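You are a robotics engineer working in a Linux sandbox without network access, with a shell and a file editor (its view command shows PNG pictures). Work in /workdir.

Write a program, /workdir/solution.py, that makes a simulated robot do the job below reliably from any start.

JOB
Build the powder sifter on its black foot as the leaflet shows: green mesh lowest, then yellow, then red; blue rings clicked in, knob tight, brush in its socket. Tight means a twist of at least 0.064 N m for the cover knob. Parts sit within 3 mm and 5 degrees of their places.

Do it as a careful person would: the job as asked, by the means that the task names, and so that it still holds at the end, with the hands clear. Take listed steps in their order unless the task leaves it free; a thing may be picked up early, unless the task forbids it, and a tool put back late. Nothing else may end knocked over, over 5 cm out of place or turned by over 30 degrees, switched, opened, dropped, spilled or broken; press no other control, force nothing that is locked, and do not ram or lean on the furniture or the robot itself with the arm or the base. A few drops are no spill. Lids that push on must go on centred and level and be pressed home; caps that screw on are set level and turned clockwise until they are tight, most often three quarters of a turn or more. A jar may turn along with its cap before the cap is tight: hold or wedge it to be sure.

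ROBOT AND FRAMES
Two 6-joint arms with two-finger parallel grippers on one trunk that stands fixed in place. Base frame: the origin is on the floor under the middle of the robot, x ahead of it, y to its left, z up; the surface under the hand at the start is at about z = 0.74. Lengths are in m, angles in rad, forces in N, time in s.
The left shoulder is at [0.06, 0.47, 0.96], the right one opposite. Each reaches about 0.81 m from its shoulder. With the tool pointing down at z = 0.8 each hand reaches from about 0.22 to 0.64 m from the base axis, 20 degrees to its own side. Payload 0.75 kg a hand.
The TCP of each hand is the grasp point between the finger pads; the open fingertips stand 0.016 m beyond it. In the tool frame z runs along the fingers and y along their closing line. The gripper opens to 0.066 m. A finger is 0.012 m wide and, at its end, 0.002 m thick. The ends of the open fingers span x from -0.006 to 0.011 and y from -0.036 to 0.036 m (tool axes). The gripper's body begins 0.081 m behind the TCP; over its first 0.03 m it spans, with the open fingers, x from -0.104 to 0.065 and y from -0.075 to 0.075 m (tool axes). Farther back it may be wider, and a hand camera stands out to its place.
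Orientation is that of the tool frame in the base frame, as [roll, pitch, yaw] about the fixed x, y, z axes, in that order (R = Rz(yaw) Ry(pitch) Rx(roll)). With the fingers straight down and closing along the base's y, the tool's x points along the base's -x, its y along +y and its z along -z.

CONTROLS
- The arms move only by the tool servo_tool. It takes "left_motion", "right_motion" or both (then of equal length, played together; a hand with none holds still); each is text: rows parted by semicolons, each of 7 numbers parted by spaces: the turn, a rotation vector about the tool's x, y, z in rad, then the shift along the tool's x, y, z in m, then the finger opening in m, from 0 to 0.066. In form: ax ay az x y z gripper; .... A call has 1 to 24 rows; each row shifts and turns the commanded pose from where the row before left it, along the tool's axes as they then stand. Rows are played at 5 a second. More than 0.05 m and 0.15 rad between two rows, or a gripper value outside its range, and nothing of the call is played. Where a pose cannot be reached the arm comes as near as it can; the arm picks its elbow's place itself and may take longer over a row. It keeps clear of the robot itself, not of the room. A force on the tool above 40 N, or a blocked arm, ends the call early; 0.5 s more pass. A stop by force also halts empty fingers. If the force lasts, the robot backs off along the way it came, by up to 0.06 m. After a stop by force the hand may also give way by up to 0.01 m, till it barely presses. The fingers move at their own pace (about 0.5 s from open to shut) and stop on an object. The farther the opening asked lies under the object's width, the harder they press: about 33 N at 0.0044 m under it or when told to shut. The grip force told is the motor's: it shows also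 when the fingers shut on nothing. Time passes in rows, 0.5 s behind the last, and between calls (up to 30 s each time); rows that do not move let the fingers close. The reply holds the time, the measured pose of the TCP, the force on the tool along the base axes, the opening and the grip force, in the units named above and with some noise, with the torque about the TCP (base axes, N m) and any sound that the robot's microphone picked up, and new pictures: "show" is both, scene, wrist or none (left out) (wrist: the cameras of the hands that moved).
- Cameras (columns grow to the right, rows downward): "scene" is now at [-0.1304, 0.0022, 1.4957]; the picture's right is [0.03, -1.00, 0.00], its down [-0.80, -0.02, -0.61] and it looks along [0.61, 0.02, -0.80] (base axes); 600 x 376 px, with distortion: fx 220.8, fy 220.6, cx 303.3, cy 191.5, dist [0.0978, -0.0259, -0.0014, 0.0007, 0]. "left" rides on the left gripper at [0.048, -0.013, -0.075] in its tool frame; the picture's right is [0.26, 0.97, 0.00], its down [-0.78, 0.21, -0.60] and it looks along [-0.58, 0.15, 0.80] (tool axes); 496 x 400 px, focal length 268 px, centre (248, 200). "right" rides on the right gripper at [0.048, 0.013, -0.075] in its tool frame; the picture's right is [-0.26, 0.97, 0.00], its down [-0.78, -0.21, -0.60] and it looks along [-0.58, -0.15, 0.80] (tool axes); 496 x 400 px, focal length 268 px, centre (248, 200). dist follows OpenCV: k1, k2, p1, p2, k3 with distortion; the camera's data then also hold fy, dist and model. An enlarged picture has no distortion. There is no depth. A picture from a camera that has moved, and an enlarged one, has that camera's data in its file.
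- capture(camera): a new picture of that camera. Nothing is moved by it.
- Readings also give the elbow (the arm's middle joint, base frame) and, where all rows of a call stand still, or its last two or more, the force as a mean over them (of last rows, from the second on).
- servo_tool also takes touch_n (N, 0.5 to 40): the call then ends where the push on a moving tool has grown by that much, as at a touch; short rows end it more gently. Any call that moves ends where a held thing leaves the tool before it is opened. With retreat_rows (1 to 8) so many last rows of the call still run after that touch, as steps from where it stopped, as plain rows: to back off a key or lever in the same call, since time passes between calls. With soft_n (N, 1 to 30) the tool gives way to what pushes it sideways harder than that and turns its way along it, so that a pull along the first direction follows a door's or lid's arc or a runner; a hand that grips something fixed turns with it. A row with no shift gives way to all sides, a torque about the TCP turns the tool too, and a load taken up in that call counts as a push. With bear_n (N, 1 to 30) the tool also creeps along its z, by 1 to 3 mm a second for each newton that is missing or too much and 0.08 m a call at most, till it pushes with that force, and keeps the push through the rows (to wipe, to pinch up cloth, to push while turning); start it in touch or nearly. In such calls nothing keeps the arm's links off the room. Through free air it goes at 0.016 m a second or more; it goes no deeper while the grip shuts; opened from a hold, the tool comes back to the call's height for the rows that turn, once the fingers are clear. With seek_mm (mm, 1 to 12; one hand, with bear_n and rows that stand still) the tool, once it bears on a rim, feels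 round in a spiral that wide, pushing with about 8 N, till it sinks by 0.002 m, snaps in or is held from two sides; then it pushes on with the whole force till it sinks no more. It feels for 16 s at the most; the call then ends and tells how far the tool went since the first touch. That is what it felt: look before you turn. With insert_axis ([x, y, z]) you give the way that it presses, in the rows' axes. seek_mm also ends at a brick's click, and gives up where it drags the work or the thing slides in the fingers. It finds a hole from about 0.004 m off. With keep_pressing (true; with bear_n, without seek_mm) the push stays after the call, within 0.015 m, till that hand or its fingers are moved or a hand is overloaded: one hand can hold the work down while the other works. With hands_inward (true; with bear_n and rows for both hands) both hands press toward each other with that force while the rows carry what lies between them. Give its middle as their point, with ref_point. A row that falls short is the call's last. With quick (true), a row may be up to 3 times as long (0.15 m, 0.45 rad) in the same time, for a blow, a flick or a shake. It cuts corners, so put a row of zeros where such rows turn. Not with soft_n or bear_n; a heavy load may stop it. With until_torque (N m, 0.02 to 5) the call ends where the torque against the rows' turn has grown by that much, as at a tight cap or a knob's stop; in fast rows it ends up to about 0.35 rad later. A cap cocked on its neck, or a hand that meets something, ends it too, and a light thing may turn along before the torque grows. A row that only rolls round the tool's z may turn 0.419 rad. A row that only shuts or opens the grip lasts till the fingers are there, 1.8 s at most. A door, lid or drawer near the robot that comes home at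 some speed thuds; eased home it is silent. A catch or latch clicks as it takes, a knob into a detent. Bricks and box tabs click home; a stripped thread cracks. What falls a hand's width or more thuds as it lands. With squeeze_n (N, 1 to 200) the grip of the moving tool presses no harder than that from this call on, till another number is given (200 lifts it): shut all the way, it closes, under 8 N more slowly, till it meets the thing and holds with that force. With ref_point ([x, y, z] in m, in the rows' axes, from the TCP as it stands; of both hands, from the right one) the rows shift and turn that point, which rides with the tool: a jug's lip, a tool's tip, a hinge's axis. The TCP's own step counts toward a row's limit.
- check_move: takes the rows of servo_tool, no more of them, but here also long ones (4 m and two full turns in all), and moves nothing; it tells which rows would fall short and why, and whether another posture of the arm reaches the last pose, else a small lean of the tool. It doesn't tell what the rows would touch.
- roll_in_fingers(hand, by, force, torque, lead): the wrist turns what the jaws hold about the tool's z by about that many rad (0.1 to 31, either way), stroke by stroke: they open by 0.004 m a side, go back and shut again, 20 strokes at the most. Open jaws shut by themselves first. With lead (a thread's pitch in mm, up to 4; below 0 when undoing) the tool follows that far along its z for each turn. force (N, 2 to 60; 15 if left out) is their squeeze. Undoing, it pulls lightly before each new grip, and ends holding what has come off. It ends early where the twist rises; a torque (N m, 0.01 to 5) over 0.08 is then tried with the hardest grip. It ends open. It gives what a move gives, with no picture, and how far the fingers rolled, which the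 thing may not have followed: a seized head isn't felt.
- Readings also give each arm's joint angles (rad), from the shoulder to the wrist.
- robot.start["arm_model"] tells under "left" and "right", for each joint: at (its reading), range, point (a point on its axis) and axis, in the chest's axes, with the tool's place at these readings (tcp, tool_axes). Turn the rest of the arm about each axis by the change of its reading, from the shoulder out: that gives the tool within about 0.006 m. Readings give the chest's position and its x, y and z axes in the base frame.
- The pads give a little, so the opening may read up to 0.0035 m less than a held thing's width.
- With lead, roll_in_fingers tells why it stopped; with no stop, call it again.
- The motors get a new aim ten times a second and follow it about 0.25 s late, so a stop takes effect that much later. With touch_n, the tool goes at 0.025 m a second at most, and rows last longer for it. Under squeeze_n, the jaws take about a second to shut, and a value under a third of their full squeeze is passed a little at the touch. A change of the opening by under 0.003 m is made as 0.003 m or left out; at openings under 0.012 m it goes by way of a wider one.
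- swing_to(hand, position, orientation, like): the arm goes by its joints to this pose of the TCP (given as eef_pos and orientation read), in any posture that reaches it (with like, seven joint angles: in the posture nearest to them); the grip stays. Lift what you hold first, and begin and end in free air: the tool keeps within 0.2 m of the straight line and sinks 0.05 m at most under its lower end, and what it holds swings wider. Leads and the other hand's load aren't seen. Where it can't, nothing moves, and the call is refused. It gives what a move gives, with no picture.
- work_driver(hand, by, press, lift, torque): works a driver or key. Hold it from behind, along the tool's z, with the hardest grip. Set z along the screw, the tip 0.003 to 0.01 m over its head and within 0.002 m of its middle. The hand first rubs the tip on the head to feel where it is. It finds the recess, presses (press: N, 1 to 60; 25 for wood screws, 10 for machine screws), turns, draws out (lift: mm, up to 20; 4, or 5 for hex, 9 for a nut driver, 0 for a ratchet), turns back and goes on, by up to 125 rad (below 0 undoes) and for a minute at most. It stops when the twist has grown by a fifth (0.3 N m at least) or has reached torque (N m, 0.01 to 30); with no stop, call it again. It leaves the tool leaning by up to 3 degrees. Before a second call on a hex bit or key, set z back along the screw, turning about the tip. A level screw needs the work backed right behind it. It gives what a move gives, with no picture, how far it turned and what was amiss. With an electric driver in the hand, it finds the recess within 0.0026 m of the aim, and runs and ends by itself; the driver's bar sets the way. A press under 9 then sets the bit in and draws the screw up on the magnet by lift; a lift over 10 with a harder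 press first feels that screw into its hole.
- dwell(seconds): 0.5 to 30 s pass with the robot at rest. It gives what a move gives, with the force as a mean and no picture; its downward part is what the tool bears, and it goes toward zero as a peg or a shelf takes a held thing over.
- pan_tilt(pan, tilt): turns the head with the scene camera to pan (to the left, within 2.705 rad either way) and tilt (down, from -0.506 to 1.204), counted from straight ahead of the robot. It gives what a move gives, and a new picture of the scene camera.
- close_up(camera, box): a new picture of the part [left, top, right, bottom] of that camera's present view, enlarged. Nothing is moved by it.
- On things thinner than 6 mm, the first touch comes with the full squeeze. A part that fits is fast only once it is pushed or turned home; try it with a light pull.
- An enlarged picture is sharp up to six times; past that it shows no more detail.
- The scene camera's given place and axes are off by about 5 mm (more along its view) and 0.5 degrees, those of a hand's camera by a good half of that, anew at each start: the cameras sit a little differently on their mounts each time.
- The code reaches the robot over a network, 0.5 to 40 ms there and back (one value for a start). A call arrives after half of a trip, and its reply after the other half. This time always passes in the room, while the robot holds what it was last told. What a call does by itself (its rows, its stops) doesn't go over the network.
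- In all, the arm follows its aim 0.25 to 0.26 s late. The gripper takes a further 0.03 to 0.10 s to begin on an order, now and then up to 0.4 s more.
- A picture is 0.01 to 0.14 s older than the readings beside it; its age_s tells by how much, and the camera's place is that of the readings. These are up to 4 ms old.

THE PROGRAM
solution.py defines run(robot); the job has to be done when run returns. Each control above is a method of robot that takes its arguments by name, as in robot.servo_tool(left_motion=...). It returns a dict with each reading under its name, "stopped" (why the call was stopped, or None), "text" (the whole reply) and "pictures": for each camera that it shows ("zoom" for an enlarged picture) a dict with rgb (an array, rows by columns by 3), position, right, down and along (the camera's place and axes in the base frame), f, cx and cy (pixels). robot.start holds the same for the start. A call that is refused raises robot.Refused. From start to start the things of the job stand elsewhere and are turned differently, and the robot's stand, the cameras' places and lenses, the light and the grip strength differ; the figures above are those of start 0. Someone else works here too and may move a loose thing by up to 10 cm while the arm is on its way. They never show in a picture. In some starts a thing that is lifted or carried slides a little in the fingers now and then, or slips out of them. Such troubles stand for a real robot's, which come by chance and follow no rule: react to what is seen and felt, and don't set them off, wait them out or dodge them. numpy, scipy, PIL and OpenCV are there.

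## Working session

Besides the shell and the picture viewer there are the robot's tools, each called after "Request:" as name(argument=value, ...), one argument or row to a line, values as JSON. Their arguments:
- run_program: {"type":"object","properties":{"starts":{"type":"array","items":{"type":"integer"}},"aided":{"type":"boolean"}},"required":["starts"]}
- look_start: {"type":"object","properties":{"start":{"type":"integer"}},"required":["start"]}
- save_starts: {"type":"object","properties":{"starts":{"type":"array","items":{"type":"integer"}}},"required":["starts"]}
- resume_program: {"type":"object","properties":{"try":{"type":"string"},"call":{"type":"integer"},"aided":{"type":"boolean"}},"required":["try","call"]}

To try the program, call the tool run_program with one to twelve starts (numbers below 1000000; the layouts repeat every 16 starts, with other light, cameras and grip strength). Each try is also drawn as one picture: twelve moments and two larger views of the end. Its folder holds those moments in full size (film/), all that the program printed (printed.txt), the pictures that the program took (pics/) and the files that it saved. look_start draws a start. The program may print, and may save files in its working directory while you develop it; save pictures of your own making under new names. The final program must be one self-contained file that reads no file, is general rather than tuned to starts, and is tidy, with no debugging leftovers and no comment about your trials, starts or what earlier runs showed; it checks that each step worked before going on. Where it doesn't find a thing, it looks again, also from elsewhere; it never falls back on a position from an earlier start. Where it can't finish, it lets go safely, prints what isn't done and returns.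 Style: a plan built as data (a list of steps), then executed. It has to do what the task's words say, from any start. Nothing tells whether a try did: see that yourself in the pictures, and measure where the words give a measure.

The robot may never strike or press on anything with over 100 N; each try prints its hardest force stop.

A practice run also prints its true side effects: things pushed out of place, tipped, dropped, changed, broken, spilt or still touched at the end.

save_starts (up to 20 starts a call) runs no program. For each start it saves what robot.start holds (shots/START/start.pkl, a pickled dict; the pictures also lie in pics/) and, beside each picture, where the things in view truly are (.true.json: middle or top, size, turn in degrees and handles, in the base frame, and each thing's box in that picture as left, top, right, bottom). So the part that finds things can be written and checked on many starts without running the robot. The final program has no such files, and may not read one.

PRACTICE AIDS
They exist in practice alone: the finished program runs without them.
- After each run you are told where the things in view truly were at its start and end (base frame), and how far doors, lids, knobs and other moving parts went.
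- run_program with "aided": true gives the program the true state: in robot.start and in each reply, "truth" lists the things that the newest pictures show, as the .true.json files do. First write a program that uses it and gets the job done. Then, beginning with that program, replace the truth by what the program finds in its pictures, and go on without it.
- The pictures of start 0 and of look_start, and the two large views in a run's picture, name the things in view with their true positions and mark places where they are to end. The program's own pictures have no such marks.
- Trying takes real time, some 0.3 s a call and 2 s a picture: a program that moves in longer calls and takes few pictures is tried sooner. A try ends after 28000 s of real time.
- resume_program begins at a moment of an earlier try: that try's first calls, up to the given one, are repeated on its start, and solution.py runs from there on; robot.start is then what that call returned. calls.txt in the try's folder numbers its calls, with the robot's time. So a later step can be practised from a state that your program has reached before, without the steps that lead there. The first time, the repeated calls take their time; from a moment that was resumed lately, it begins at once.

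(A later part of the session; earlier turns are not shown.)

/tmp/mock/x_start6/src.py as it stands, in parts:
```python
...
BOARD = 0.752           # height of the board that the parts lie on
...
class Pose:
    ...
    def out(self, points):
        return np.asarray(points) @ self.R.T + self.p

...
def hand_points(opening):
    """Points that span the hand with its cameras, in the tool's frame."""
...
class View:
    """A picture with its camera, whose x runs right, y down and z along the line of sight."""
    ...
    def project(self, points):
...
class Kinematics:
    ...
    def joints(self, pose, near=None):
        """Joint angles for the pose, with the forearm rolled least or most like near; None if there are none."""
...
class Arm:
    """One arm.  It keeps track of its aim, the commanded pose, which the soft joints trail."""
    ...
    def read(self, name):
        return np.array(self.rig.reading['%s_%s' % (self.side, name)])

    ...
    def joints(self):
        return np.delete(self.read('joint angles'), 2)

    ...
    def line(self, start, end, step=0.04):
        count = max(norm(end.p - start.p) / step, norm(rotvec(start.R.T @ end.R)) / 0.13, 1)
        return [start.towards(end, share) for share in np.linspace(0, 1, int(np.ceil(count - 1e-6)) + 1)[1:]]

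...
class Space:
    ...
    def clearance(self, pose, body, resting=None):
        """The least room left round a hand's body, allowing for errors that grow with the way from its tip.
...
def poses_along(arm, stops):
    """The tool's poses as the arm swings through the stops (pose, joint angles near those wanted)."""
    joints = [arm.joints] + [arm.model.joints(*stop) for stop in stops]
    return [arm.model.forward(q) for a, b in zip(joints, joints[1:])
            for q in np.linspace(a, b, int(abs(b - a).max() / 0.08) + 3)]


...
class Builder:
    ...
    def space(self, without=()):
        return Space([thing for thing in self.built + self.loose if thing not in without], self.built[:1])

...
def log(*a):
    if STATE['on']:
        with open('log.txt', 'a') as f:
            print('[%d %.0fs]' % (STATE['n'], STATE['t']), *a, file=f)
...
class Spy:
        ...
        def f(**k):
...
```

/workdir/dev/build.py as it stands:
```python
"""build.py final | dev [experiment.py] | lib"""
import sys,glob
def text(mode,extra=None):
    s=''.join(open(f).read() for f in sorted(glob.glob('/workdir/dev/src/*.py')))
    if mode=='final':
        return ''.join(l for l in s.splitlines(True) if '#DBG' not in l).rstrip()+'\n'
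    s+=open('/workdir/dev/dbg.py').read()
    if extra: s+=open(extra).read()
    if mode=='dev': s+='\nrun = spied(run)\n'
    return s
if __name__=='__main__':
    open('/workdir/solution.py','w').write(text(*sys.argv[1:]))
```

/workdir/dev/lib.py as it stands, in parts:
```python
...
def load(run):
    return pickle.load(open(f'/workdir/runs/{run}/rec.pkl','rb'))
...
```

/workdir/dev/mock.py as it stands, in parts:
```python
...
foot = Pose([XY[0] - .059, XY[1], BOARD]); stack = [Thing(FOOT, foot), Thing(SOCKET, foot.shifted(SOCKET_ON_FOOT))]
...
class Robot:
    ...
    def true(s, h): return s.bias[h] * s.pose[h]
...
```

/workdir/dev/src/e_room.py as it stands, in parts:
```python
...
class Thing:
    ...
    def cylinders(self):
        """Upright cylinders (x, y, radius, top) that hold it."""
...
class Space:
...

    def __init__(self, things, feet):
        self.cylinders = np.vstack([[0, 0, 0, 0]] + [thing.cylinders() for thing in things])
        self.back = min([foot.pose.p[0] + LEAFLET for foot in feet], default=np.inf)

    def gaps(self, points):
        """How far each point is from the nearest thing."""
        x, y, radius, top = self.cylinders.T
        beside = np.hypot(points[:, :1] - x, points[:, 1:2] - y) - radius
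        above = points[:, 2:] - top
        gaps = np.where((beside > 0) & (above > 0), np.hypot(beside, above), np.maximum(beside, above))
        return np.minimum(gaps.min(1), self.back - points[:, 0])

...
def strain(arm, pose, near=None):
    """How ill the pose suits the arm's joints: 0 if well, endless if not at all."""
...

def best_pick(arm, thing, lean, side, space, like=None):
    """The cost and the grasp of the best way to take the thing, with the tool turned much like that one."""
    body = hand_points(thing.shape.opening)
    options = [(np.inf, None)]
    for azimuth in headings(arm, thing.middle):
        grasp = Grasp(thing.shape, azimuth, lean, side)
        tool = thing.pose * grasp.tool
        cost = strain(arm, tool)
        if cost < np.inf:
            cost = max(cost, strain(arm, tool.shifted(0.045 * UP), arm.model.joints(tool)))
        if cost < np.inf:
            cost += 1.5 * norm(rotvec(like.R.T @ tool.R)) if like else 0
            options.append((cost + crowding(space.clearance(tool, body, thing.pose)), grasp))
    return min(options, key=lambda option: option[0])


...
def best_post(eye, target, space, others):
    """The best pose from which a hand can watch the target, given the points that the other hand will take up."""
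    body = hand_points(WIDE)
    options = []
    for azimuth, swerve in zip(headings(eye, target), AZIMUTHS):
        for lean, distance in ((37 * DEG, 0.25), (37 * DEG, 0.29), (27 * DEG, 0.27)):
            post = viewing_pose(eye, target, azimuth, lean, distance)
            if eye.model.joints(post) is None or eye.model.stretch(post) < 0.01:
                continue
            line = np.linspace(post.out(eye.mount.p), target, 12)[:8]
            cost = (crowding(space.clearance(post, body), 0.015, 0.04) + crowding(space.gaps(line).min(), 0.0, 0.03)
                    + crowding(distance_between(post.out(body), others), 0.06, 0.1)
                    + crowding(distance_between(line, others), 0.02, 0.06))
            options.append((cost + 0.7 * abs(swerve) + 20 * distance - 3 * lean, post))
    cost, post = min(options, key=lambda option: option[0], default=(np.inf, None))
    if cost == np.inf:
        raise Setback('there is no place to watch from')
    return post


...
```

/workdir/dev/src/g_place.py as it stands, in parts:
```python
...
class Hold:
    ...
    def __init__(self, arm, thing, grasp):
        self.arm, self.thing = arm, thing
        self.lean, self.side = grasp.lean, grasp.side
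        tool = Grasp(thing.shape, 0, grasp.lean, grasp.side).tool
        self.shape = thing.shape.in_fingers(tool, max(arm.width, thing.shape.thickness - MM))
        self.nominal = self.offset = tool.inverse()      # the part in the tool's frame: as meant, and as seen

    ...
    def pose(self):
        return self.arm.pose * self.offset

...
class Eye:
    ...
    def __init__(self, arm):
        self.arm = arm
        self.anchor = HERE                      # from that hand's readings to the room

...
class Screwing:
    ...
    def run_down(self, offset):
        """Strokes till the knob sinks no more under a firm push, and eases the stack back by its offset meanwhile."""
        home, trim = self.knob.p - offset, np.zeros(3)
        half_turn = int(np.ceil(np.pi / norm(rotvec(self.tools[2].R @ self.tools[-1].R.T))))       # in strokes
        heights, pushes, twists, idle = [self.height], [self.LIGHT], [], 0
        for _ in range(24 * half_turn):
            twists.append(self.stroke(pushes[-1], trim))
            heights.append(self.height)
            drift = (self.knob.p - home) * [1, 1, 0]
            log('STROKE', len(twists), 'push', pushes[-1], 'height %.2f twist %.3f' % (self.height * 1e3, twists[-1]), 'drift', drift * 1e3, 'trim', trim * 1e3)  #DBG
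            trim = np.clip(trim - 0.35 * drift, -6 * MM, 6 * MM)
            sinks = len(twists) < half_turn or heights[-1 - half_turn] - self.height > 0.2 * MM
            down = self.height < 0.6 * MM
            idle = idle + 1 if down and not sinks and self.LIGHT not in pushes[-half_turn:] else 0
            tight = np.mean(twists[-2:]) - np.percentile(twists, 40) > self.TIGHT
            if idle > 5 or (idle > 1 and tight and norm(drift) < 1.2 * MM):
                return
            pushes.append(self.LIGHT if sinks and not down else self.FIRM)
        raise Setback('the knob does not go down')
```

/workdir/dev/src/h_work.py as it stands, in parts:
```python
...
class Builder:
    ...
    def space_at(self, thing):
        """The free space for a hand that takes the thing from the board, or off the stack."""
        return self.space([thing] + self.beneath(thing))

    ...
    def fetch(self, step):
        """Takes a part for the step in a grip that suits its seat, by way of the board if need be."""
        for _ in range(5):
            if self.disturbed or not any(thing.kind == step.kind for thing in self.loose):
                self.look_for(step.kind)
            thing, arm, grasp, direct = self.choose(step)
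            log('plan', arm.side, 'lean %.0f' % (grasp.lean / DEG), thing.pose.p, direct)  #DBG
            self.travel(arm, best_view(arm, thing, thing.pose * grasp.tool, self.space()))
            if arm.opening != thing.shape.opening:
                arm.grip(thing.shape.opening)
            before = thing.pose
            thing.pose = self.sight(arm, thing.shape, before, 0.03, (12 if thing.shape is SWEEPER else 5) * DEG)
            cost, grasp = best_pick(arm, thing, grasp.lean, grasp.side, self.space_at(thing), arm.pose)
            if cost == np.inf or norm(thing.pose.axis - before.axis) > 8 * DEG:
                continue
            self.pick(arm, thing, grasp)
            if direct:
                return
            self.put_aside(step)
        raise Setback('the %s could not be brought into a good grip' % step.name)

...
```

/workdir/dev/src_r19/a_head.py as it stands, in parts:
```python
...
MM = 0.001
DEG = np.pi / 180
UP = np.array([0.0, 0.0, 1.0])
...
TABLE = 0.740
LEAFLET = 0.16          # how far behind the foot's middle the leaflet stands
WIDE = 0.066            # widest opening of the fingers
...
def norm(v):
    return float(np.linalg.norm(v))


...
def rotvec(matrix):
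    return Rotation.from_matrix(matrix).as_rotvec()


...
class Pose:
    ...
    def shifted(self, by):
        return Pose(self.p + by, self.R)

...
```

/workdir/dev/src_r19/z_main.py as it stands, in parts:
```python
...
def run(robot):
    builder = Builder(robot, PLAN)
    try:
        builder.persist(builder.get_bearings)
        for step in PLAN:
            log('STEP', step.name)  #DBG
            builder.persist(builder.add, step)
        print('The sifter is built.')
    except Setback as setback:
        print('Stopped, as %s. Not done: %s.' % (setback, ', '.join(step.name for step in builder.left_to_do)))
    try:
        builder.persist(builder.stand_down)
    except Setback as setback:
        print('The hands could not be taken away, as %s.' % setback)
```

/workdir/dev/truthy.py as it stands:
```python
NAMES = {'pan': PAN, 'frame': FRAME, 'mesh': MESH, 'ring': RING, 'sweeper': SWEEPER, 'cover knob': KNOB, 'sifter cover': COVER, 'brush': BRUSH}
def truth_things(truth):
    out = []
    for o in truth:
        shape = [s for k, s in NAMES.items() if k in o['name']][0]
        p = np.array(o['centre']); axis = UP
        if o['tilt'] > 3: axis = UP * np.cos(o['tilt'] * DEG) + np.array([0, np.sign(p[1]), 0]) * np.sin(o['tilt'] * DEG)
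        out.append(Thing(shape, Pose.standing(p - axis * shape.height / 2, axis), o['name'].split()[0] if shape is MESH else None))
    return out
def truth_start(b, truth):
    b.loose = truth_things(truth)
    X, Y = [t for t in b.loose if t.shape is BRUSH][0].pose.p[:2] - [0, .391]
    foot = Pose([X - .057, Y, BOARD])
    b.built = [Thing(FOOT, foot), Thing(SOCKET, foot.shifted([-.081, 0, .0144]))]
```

```bash
cd /workdir/dev; python - <<'E'
import cv2,numpy as np,json
ims=[cv2.resize(cv2.imread(f'/workdir/shots/{s}/pics/000_scene.png')[20:300,60:540],None,fx=1.6,fy=1.6,interpolation=cv2.INTER_CUBIC) for s in (2,10,11,8)]
cv2.imwrite('/workdir/pics/m.png',np.vstack([np.hstack(ims[:2]),np.hstack(ims[2:])]))
for s in (2,10,11,8):
    for o in json.load(open(f'/workdir/shots/{s}/pics/000_scene.true.json'))['things']:
        if not any(w in o['name'] for w in ('sweep','frame','mesh','ring','cover','knob','pan','brush')): print(s,{k:v for k,v in o.items() if k!='box'})
E
```

```text
(no output)
```

View /workdir/pics/m.png

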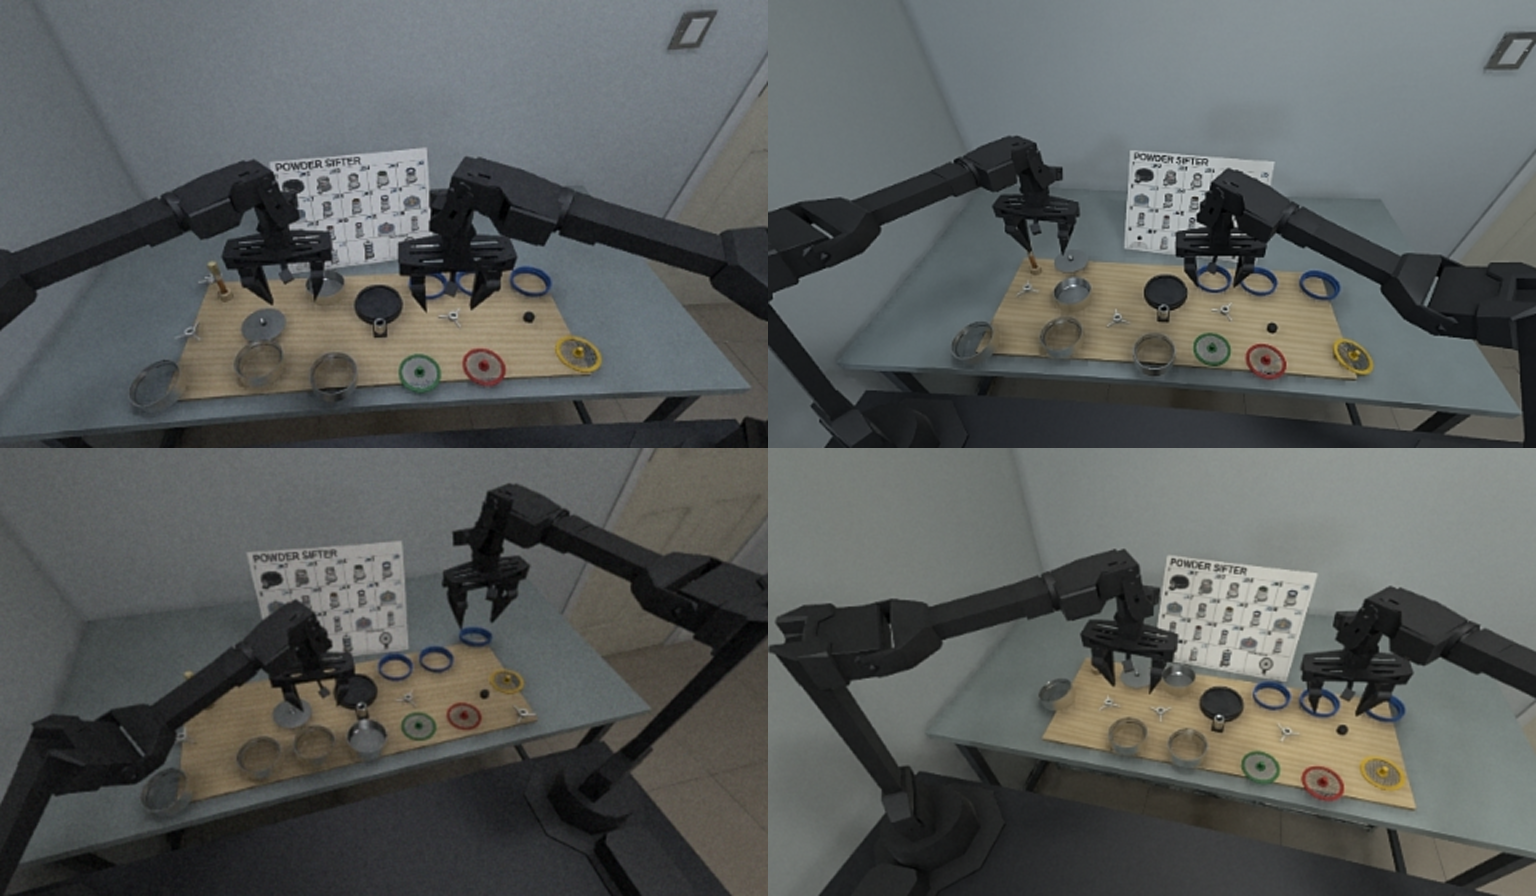

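```bash
cd /workdir/dev; cat > t27.py <<'E'
from lib import *
from scipy.optimize import least_squares
def px(x,y,c,r): return np.array([(x-768*c)/1.6+60,(y-448*r)/1.6+20])
for s,pts in ((8,[px(1155,662,1,1),px(1290,682,1,1)]),(10,[px(1124,250,1,0)]),(11,[px(410,652,0,1)]),(2,[px(292,272,0,0)])):
    v=View(pickle.load(open(f'/workdir/shots/{s}/start.pkl','rb'))['pictures']['scene'])
    for p in pts: print(s,least_squares(lambda q:v.project(np.array([q[0],q[1],.742]))-p,[.7,0]).x)
E
python t27.py
```

```text
8 [0.734  0.2134]
8 [ 0.7295 -0.2009]
10 [0.73   0.1664]
11 [ 0.678  -0.3165]
2 [0.6885 0.2135]
```

```bash
cd /workdir/dev; grep -v ' fit' /tmp/mock/x_start10/log.txt | grep -B14 -A12 -m1 SETBACK | cut -c1-170; python - <<'E'
import pickle,numpy as np
print(np.array(pickle.load(open('/workdir/shots/0/start.pkl','rb'))['arm_model']['right']['range']))
E
```

```text
[202 260s] SEATED frame [ 0.1053  0.2861 -0.2227] [-0.0624  0.0822] 0.6
[202 260s] STEP yellow mesh
[202 260s] choice 1.2373173329083693
[202 260s] plan right lean 46 [ 0.3784 -0.4137  0.7502] True
[208 269s]    miss [-0.2871  0.6863 -0.9456] q [ 0.477   0.2444  2.5621 -1.7326  0.5365  2.894 ]
[209 269s]       WORLD unreachable row
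[211 271s]       WORLD unreachable row
[211 271s]       WORLD unreachable row
[211 272s]    at grasp [ 0.0734 -0.4442  9.3916] [0 0 0]
[212 272s]       WORLD unreachable row
[212 272s]       WORLD unreachable row
[212 272s]       WORLD unreachable row
[212 272s]       WORLD unreachable row
[212 273s]    width 0.011300000000000001
[212 273s] SETBACK the right arm does not reach
[221 286s]    gap [  0.6862   0.2254 -37.6392] tilt [-0.1095  0.2185] [0 0 0] w 11.3
[223 289s]    gap [  0.524   -0.0167 -21.7309] tilt [0.1796 0.0874] [0 0 0] w 11.3
[225 291s]    gap [ 0.4335  0.6901 -8.1594] tilt [0.1679 0.0668] [0 0 0] w 11.3
[227 292s]    gap [-0.0103  0.4538 -1.494 ] tilt [0.2208 0.276 ] [0 0 0] w 11.3
[228 292s]       WORLD seated mesh [-0.4061 -0.4548  1.5049]
[231 297s] SEATED mesh [0.3295 0.1687 0.001 ] [-0.1798 -0.0153] 0.6
[231 297s] STEP ring
[231 297s] choice 1.5248433417342078
[231 297s] plan right lean 46 [ 0.5965 -0.3875  0.7524] True
[237 306s]    miss [ 0.3499  0.1031 -0.1319] q [ 0.2971  0.6125  1.8681 -1.4801  0.5683  2.1238]
[240 309s]    at grasp [-0.1978 -0.0015  0.0504] [0 0 0]
[241 310s]    width 0.008
[[-3.05433  3.05433]
 [-1.81514  1.22173]
 [ 0.       0.     ]
 [ 0.03491  3.10669]
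 [-3.05433  3.05433]
 [-1.8326   2.19911]
 [-3.05433  3.05433]]
```

```bash
cd /workdir/dev; python - <<'E'
def sub(path, old, new, n=1):
    s=open(path).read(); assert s.count(old)==1, (path, old, s.count(old)); open(path,'w').write(s.replace(old,new))
sub('src/a_head.py', "LEAFLET = 0.16          # how far behind the foot's middle the leaflet stands", "LEAFLET = (0.16, 0.32)  # how far behind the foot's middle the leaflet stands, and how far to the sides at most")
sub('src/e_room.py', """    def __init__(self, things, feet):
        self.cylinders = np.vstack([[0, 0, 0, 0]] + [thing.cylinders() for thing in things])
        self.back = min([foot.pose.p[0] + LEAFLET for foot in feet], default=np.inf)
""", """    def __init__(self, things, feet):
        self.cylinders = np.vstack([[0, 0, 0, 0]] + [thing.cylinders() for thing in things])
        self.foot = feet[0].pose.p if feet else np.array([2.0, 0, 0])
""")
sub('src/e_room.py', """        return np.minimum(gaps.min(1), self.back - points[:, 0])""", """        behind, aside, _ = (points - self.foot).T
        return np.minimum(gaps.min(1), np.maximum(LEAFLET[0] - behind, abs(aside) - LEAFLET[1]))""")
sub('src/e_room.py', """def best_pick(arm, thing, lean, side, space, like=None):
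    \"\"\"The cost and the grasp of the best way to take the thing, with the tool turned much like that one.\"\"\"
    body = hand_points(thing.shape.opening)
""", """def best_pick(arm, thing, lean, side, space, as_it_stands=False):
    \"\"\"The cost and the grasp of the best way to take the thing; if asked, in the arm's present posture.\"\"\"
    body, near = hand_points(thing.shape.opening), arm.joints if as_it_stands else None
""")
sub('src/e_room.py', """        cost = strain(arm, tool)
        if cost < np.inf:
            cost = max(cost, strain(arm, tool.shifted(0.045 * UP), arm.model.joints(tool)))
        if cost < np.inf:
            cost += 1.5 * norm(rotvec(like.R.T @ tool.R)) if like else 0
""", """        cost = strain(arm, tool, near)
        if cost < np.inf:
            cost = max(cost, strain(arm, tool.shifted(0.045 * UP), arm.model.joints(tool, near)))
        if cost < np.inf:
            cost += 1.5 * norm(rotvec(arm.pose.R.T @ tool.R)) if as_it_stands else 0
""")
sub('src/h_work.py', "self.space_at(thing), arm.pose)", "self.space_at(thing), as_it_stands=True)")
sub('src/e_room.py', """        for lean, distance in ((37 * DEG, 0.25), (37 * DEG, 0.29), (27 * DEG, 0.27)):""", """        for lean, distance in np.array([(37, 0.25), (37, 0.29), (27, 0.27), (44, 0.28), (37, 0.33)]) * (DEG, 1):""")
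sub('src/e_room.py', "20 * distance - 3 * lean, post", "20 * distance + 3 * abs(lean - 37 * DEG), post")
sub('src/g_place.py', "-6 * MM, 6 * MM)", "-4 * MM, 4 * MM)")
sub('src/g_place.py', "idle = idle + 1 if down and not sinks and self.LIGHT not in pushes[-half_turn:] else 0", "idle += down and not sinks and self.LIGHT not in pushes[-half_turn:]")
E
cat > mockall.sh <<'E'
#!/bin/bash
# mockall.sh SEED RATE
(for s in 0 1 2 3 4 5 6 7; do python mock.py $s $1 $2; done) > /tmp/m1.txt 2>&1 & (for s in 8 9 10 11 12 13 14 15; do python mock.py $s $1 $2; done) > /tmp/m2.txt 2>&1; wait; cat /tmp/m1.txt /tmp/m2.txt | grep -v 'is built'
for s in $(seq 0 15); do echo $s $(grep -e ' plan ' /tmp/mock/x_start$s/log.txt | awk '{printf "%s%s%s ", toupper(substr($4,1,1)), $6, ($NF=="True"?"":"*")}'); done
E
chmod +x mockall.sh; ./mockall.sh 1 0; grep -h -e SETBACK -e unreach -e TIGHT /tmp/mock/x_start?/log.txt /tmp/mock/x_start1?/log.txt | cut -d']' -f2 | sort | uniq -c
```

```text
start 0 seed 1 sim 1079 s real 12 s stack 16 setbacks 0 bad rows 0
start 1 seed 1 sim 1005 s real 7 s stack 16 setbacks 0 bad rows 0
start 2 seed 1 sim 1075 s real 10 s stack 16 setbacks 0 bad rows 0
start 3 seed 1 sim 1045 s real 8 s stack 16 setbacks 0 bad rows 0
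start 4 seed 1 sim 1033 s real 8 s stack 16 setbacks 1 bad rows 0
start 5 seed 1 sim 1144 s real 13 s stack 16 setbacks 0 bad rows 0
start 6 seed 1 sim 1039 s real 9 s stack 16 setbacks 0 bad rows 0
start 7 seed 1 sim 1055 s real 8 s stack 16 setbacks 0 bad rows 0
start 8 seed 1 sim 1176 s real 8 s stack 16 setbacks 0 bad rows 0
start 9 seed 1 sim 1109 s real 10 s stack 16 setbacks 0 bad rows 0
Stopped, as the right arm does not reach. Not done: yellow mesh, ring, sweeper, frame, red mesh, ring, sweeper, cover, knob, brush.
start 10 seed 1 sim 307 s real 5 s stack 6 setbacks 8 bad rows 0
start 11 seed 1 sim 1157 s real 11 s stack 16 setbacks 1 bad rows 0
start 12 seed 1 sim 1144 s real 12 s stack 16 setbacks 0 bad rows 0
start 13 seed 1 sim 1013 s real 8 s stack 16 setbacks 0 bad rows 0
start 14 seed 1 sim 1009 s real 8 s stack 16 setbacks 0 bad rows 0
start 15 seed 1 sim 1033 s real 8 s stack 16 setbacks 0 bad rows 0
0 R36 R0 R12 R0 R12 R30 R12 R0 R12 L22* R12 R12 R12 L22* R12 L22* R12 R12 L41
1 L36 R30 R30 R30 R30 L41 R36 R36 L41 L41 R36 R36 L41 L46 R41 L36
2 L36 R30 R30 R30 R30 L41 R36 R36 L41 L41 R36 R36 L22* R36 L46 R41 L36
3 L36 R30 R30 R30 R30 L41 R36 R36 L41 L41 R36 R36 L41 L46 R41 L36
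4 L36 R30 R30 R30 R30 L41 R36 R36 L41 L41 R36 R36 L41 L46 R41 L36
5 R46 R12 R22 R12 R22 R46 R22 R12 L22* R22 L22* R22 R22 R22 L22* R22 L30* R22 R22 L46
6 L30 R22 R22 R22 R22 L30 R30 R22 L30 L30 R30 R30 L36 L36 R30 L36
7 L36 R30 R30 R30 R30 L41 R36 R36 L41 L41 R36 R36 L41 L46 R41 L36
8 L46 R46 R41 R41 R41 L46 R46 R46 L46 L22* R46 R46 R46 L22* R46 L22* R46 R46 L36
9 L46 R22 R22 R22 R22 L46 R30 R22 L46 L22* R30 R30 R30 L22* R30 L22* R30 R30 L41
10 L30 L30 L30 R41 L30 L30 R46 R46 R46 R46 R46 R46 R46 R46
11 R12 R12 R22 R12 R22 R36 R22 R12 R22 L22* R22 R22 R22 L22* R22 R41 R22 L46
12 L46 R22 R22 R22 R22 L46 R30 R22 R30 L22* R30 R30 R30 L22* R30 L36* R30 R30 L41
13 L36 R30 R30 R30 R30 L41 R36 R36 L41 L41 R36 R36 L41 L46 R41 L36
14 L30 L30 L30 R41 L30 L30 R46 R46 L30 L30 R46 R46 R46 L46 R46 L36
15 R30 R30 R30 R30 R30 L41 R36 R36 L41 L41 R36 R36 L41 L46 R41 L36
      7        WORLD unreachable row
      2     TIGHT route left clear -1 wanted 14
      2     TIGHT route left clear 1 wanted 6
      2     TIGHT route left clear 12 wanted 22
      2     TIGHT route left clear 15 wanted 25
      2     TIGHT route left clear 21 wanted 25
      2     TIGHT route left clear 23 wanted 25
      2     TIGHT route right clear -19 wanted 22
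      2     TIGHT route right clear 12 wanted 25
      2     TIGHT route right clear 13 wanted 23
      2     TIGHT route right clear 13 wanted 25
      2     TIGHT route right clear 16 wanted 21
      2     TIGHT route right clear 17 wanted 20
      4     TIGHT route right clear 18 wanted 18
      4     TIGHT route right clear 18 wanted 25
      2     TIGHT route right clear 20 wanted 25
      2     TIGHT route right clear 21 wanted 25
      2     TIGHT route right clear 23 wanted 25
      2     TIGHT route right clear 4 wanted 19
      2     TIGHT route right clear 9 wanted 24
      1  SETBACK the knob is not between the fingers
      9  SETBACK the right arm does not reach
```

```bash
cd /workdir/dev; grep -v ' fit' /tmp/mock/x_start10/log.txt | grep -B6 -A22 -m1 SETBACK | cut -c1-170;  for s in 4 11; do grep -v ' fit' /tmp/mock/x_start$s/log.txt | grep -B6 -A3 -m1 SETBACK | cut -c1-170; done; for s in $(seq 0 15); do grep -v ' fit' /tmp/mock/x_start$s/log.txt | grep -B2 -A1 -E 'clear (-[0-9]+|[0-9]) ' | cut -c1-150 | sed "s/^/$s: /"; done
```

```text
[200 255s]    gap [-0.0293  0.0183 -1.1524] tilt [ 0.1313 -0.1673] [0 0 0] w 6.5
[201 255s]       WORLD seated frame [0.2405 0.149  1.3194]
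[204 261s] SEATED frame [-0.4595 -0.2927  0.0049] [0.0012 0.267 ] 0.6
[204 261s] STEP yellow mesh
[204 261s] choice 1.2389423753070214
[204 261s] plan right lean 46 [ 0.3802 -0.4187  0.7503] True
[208 267s] SETBACK the right arm does not reach
[208 267s] choice 1.2389423753070201
[208 267s] plan right lean 46 [ 0.3841 -0.4184  0.7485] True
[211 272s] SETBACK the right arm does not reach
[211 272s] choice 1.2389423753070208
[211 272s] plan right lean 46 [ 0.384  -0.4186  0.7481] True
[214 277s] SETBACK the right arm does not reach
[214 277s] choice 1.2389423753070201
[214 277s] plan right lean 46 [ 0.384  -0.4185  0.7483] True
[217 282s] SETBACK the right arm does not reach
[217 282s] choice 1.238942375307021
[217 282s] plan right lean 46 [ 0.3842 -0.4186  0.7482] True
[220 287s] SETBACK the right arm does not reach
[220 287s] choice 1.2389423753070212
[220 287s] plan right lean 46 [ 0.384  -0.4185  0.7483] True
[223 292s] SETBACK the right arm does not reach
[223 292s] choice 1.2389423753070221
[223 292s] plan right lean 46 [ 0.3839 -0.4188  0.7481] True
[226 297s] SETBACK the right arm does not reach
[226 297s] choice 1.2389423753070212
[226 297s] plan right lean 46 [ 0.384  -0.4188  0.748 ] True
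[229 302s] SETBACK the right arm does not reach
[469 595s]    at grasp [0.8266 0.7167 9.8286] [0 0 0]
[470 595s]       WORLD unreachable row
[470 595s]       WORLD unreachable row
[470 595s]       WORLD unreachable row
[470 595s]       WORLD unreachable row
[470 596s]    width 0.0245
[470 596s] SETBACK the right arm does not reach
[480 610s]    twofold [ 0.3961 -0.1145  0.1913] [ 0.2972 -0.0896]
[480 610s]    gap [  0.9652   0.1609 -36.4804] tilt [0.3683 0.413 ] [0 0 0] w 24.5
[483 613s]    twofold [-0.134   0.2072 -0.3478] [0.2217 0.1714]
[723 941s]    turned w 24.5 twist 0.000 [0 0 0] [0 0 0] lag [-10.48    5.357 -22.635] [ 0.1171  4.1373 -0.6036]
[726 943s]    knob on cover [-0.0681  0.3315  0.1851] scores 0.60 0.60
[727 946s] STROKE 19 push 14 height 0.19 twist 0.000 drift [ 0.2483 -0.2313 -0.    ] trim [-1.4095  2.6515  0.    ]
[730 952s]    turned w 24.5 twist 0.000 [0 0 0] [0 0 0] lag [-10.6289   5.1525 -22.5982] [ 0.0796  4.1165 -0.6025]
[733 953s]    knob on cover [ 0.2805  0.0594 -0.2818] scores 0.60 0.60
[734 957s] STROKE 20 push 14 height -0.28 twist 0.000 drift [ 0.5268 -0.267  -0.    ] trim [-1.4964  2.7325  0.    ]
[736 959s] SETBACK the knob is not between the fingers
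[743 966s] SEATED knob [0.1148 0.4808 0.2229] [0.1561 0.1055] 0.6
[747 969s]    OFFSET left [-0.5307  0.4953 -6.039 ] 0.6 [0.3927 0.0245 0.9647]
[753 975s]    OFFSET right [ 0.0074  0.5054 -5.7739] 0.6 [ 0.3575 -0.2097  0.9664]
0: [382 501s]    at grasp [-0.0975  0.0705  0.0197] [0 0 0]
0: [383 503s]    width 0.008
0: [384 504s]    TIGHT route right clear -19 wanted 22
0: [384 504s]    TIGHT route right clear -19 wanted 22
0: [393 519s]    gap [ -0.0074  -0.0982 -41.9213] tilt [-0.2104 -0.3162] [0 0 0] w 8.0
2: [410 528s]    at grasp [-0.1803 -0.1108  0.0117] [0 0 0]
2: [411 529s]    width 0.0215
2: [412 530s]    TIGHT route left clear -1 wanted 14
2: [413 533s]    TIGHT route left clear -1 wanted 14
2: [418 543s]       WORLD stop
12: [489 646s]    at grasp [-0.0339  0.2285  0.0286] [0 0 0]
12: [490 647s]    width 0.0155
12: [491 648s]    TIGHT route left clear 1 wanted 6
12: [492 651s]    TIGHT route left clear 1 wanted 6
12: [497 662s]       WORLD stop
13: [110 140s]    at grasp [-0.2718 -0.0356  0.0315] [0 0 0]
13: [111 141s]    width 0.008
13: [112 143s]    TIGHT route right clear 9 wanted 24
13: [112 143s]    TIGHT route right clear 9 wanted 24
13: [121 158s]    gap [ -0.9224  -0.0189 -41.9151] tilt [0.5366 0.0424] [0 0 0] w 8.0
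14: [368 468s]    at grasp [-0.137  -0.1395  0.0192] [0 0 0]
14: [369 469s]    width 0.008
14: [370 471s]    TIGHT route right clear 4 wanted 19
14: [370 471s]    TIGHT route right clear 4 wanted 19
14: [379 486s]    gap [  0.6966   0.1996 -41.9508] tilt [-0.0826 -0.0102] [0 0 0] w 8.0
```

```bash
cd /workdir/dev; cat > /tmp/e1.py <<'E'
_solve=Arm.solve
def solve(self,pose):
    try: return _solve(self,pose)
    except Setback:
        import traceback
        lim=self.model.limits; self.model.limits=lim*2; log('SOLVE',self.joints,self.model.joints(pose,self.joints),[f.name+':'+f.line[:60] for f in traceback.extract_stack()[-3:-1]]); self.model.limits=lim; raise
Arm.solve=solve
_route=route
def route(arm,aim,body,space):
    stops=_route(arm,aim,body,space)
    ps=poses_along(arm,stops); c=[space.clearance(p,body) for p in ps]; i=int(np.argmin(c))
    if c[i]<0.01 and c[i]<min(c[0],c[-1])-0.004:
        pts=ps[i].out(body); g=np.minimum(space.gaps(pts),pts[:,2]-BOARD); j=g.argmin()
        log('ROUTE',len(stops),'at',i,'of',len(ps),'c %.0f'%(c[i]*1e3),'tool',ps[i].p,'point',pts[j],'body',body[j],'q0',arm.joints,'q1',stops[-1][1],'from',ps[0].p,'to',ps[-1].p)
    return stops
E
python mock.py 10 1 0 /tmp/e1.py; grep -m2 SOLVE /tmp/mock/x_start10/log.txt; python mock.py 4 1 0 /tmp/e1.py; grep -m2 -B4 SOLVE /tmp/mock/x_start4/log.txt; for s in 0 2 12 13 14; do python mock.py $s 1 0 /tmp/e1.py >/dev/null;  grep ROUTE /tmp/mock/x_start$s/log.txt | uniq; done
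```

```text
Stopped, as the right arm does not reach. Not done: yellow mesh, ring, sweeper, frame, red mesh, ring, sweeper, cover, knob, brush.
start 10 seed 1 sim 307 s real 5 s stack 6 setbacks 8 bad rows 0
[208 267s] SOLVE [ 0.3741  0.1567  2.6285 -2.0378  0.474   2.9642] [ 0.3934  0.236   2.6162 -2.1414  0.5145  3.1025] ['pick:arm.come_down_to(over, part.axis)', 'come_down_to:now, q = self.solve(self.aim), self.solve(aim)']
[211 272s] SOLVE [ 0.3789  0.1596  2.6286 -2.0329  0.4807  2.9626] [ 0.3977  0.2391  2.6161 -2.1356  0.5206  3.0998] ['pick:arm.come_down_to(over, part.axis)', 'come_down_to:now, q = self.solve(self.aim), self.solve(aim)']
The sifter is built.
start 4 seed 1 sim 1033 s real 8 s stack 16 setbacks 1 bad rows 0
[470 595s]       WORLD unreachable row
[470 595s]       WORLD unreachable row
[470 595s]       WORLD unreachable row
[470 596s]    width 0.0245
[470 596s] SOLVE [-0.1015  0.2973  2.7119  2.4276  0.6194 -3.0082] [-0.1044  0.3698  2.7007  2.4841  0.6698 -3.0824] ['pick:arm.rise(UP * (0.045 if shape is BRUSH else 0.03))', 'rise:q = self.solve(self.aim)']
[470 596s] SETBACK the right arm does not reach
[470 596s] SOLVE [-0.1015  0.2973  2.7119  2.4276  0.6194 -3.0082] [-0.1044  0.3698  2.7007  2.4841  0.6698 -3.0824] ['back_off:self.rise(0.04 * UP)', 'rise:q = self.solve(self.aim)']
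[384 504s] ROUTE 3 at 14 of 32 c -19 tool [ 0.5932 -0.4615  1.0771] point [ 0.6646 -0.4109  1.1811] body [-0.104 -0.025 -0.084] q0 [-0.2015  0.8881  0.9528  0.1927  1.1881 -1.2102] q1 [ 0.5679  0.1752  1.5873  0.0276  1.149  -0.1299] from [ 0.6383 -0.5518  0.8279] to [ 0.4376 -0.2231  0.9935]
[412 530s] ROUTE 3 at 13 of 36 c -1 tool [0.6219 0.3041 1.0612] point [0.6964 0.3073 1.175 ] body [-0.104  0.025 -0.084] q0 [-0.1729  0.9691  1.013   0.8081  1.1102 -1.2221] q1 [ 0.9991  0.8878  0.9716  0.      0.8702 -0.    ] from [0.6614 0.4438 0.8121] to [ 0.4051 -0.0663  0.8349]
[413 533s] ROUTE 3 at 13 of 36 c -1 tool [0.6219 0.3041 1.0612] point [0.6964 0.3073 1.175 ] body [-0.104  0.025 -0.084] q0 [-0.1729  0.9691  1.013   0.8081  1.1102 -1.2221] q1 [ 0.9991  0.8878  0.9716  0.      0.8702 -0.    ] from [0.6614 0.4438 0.8121] to [ 0.4051 -0.0663  0.8349]
[491 648s] ROUTE 3 at 3 of 37 c 1 tool [0.6435 0.225  0.9156] point [0.6994 0.2258 0.8834] body [-0.0203 -0.0255  0.0557] q0 [ 0.5617  0.9157  1.0115 -0.6572  0.9678  1.3628] q1 [ 1.0336  0.7569  1.2854  0.4921  0.5415 -0.7852] from [0.6349 0.227  0.8294] to [ 0.3394 -0.0942  0.8425]
[492 651s] ROUTE 3 at 3 of 37 c 1 tool [0.6435 0.225  0.9156] point [0.6994 0.2258 0.8834] body [-0.0203 -0.0255  0.0557] q0 [ 0.5617  0.9157  1.0115 -0.6572  0.9678  1.3628] q1 [ 1.0336  0.7569  1.2854  0.4921  0.5415 -0.7852] from [0.6349 0.227  0.8294] to [ 0.3394 -0.0942  0.8425]
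[112 143s] ROUTE 3 at 10 of 27 c 9 tool [ 0.6183 -0.3853  0.9981] point [ 0.6946 -0.3463  0.9729] body [-0.0267  0.0728  0.0445] q0 [ 0.1831  0.7242  1.3797 -0.6079  0.8021  1.3507] q1 [ 0.7332  0.4034  1.6207 -0.1363  0.5766  0.244 ] from [ 0.627  -0.4483  0.8207] to [ 0.4752 -0.1158  0.9108]
[370 471s] ROUTE 3 at 13 of 33 c 4 tool [ 0.6078 -0.3234  1.067 ] point [ 0.6944 -0.2834  1.0639] body [-0.0163  0.0913  0.0226] q0 [ 0.3447  0.8975  1.0832 -0.6108  1.153   1.8633] q1 [ 0.8031  0.3102  1.5901 -0.2877  0.4318  0.3791] from [ 0.624  -0.379   0.8118] to [ 0.4785 -0.0709  0.9961]
```

```bash
cd /workdir; grep -h ' miss .* q ' runs/01[6789]_*/log.txt | sed 's/.* q \[//; s/\]//' | awk '{ if ($5<0 || $4>1.25 || $4<-1.25) print }' | sort -k5 -n | head -40; echo; for s in $(seq 0 15); do grep -h ' miss .* q ' /tmp/mock/x_start$s/log.txt | sed 's/.* q \[//; s/\]//' | awk -v s=$s '{ if ($5<0 || $4>1.3 || $4<-1.3) printf "%s: %.2f %.2f %.2f | ", s,$4,$5,$6 }'; echo; done
```

```text
 0.97   0.344  2.278  1.943 -0.59  -0.939
 0.976  0.319  2.265  1.969 -0.586 -0.948
 0.756  0.682  1.724 -1.492  0.471  2.   
 0.77   0.677  1.723 -1.424  0.478  1.934
 0.311  0.445  2.157  1.632  0.482 -2.251
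 0.318  0.44   2.154  1.632  0.492 -2.236
 0.749  0.7    1.585 -1.278  0.525  1.742
 0.396  0.208  2.546 -1.482  0.534  2.424
 0.761  0.709  1.595 -1.288  0.534  1.765
 0.393  0.211  2.557 -1.517  0.546  2.456
 0.161  0.316  2.386  1.529  0.689 -2.534
-0.496  0.26   2.562  1.587  0.698 -2.541
 0.166  0.326  2.393  1.552  0.703 -2.545
-0.492  0.269  2.566  1.609  0.723 -2.546


1: 1.37 0.51 -2.20 | 1: -1.56 0.49 2.10 | 
2: -2.00 0.44 2.54 | 
3: 1.92 0.49 -2.54 | 3: -1.41 0.49 1.92 | 3: -1.30 0.68 2.31 | 
4: 1.37 0.58 -2.14 | 4: 2.36 0.57 -2.93 | 


7: 1.93 0.51 -2.59 | 7: 1.94 0.51 -2.61 | 7: 1.59 0.38 -1.24 | 7: 1.59 0.37 -1.24 | 
8: 0.83 -0.53 -0.36 | 8: -1.40 0.48 1.90 | 8: 0.81 -0.55 -0.32 | 8: -1.57 0.50 2.11 | 





14: 0.67 -0.48 0.03 | 14: 0.88 -0.50 -0.43 | 14: 1.50 0.63 -2.27 | 
15: 1.95 0.52 -2.62 | 
```

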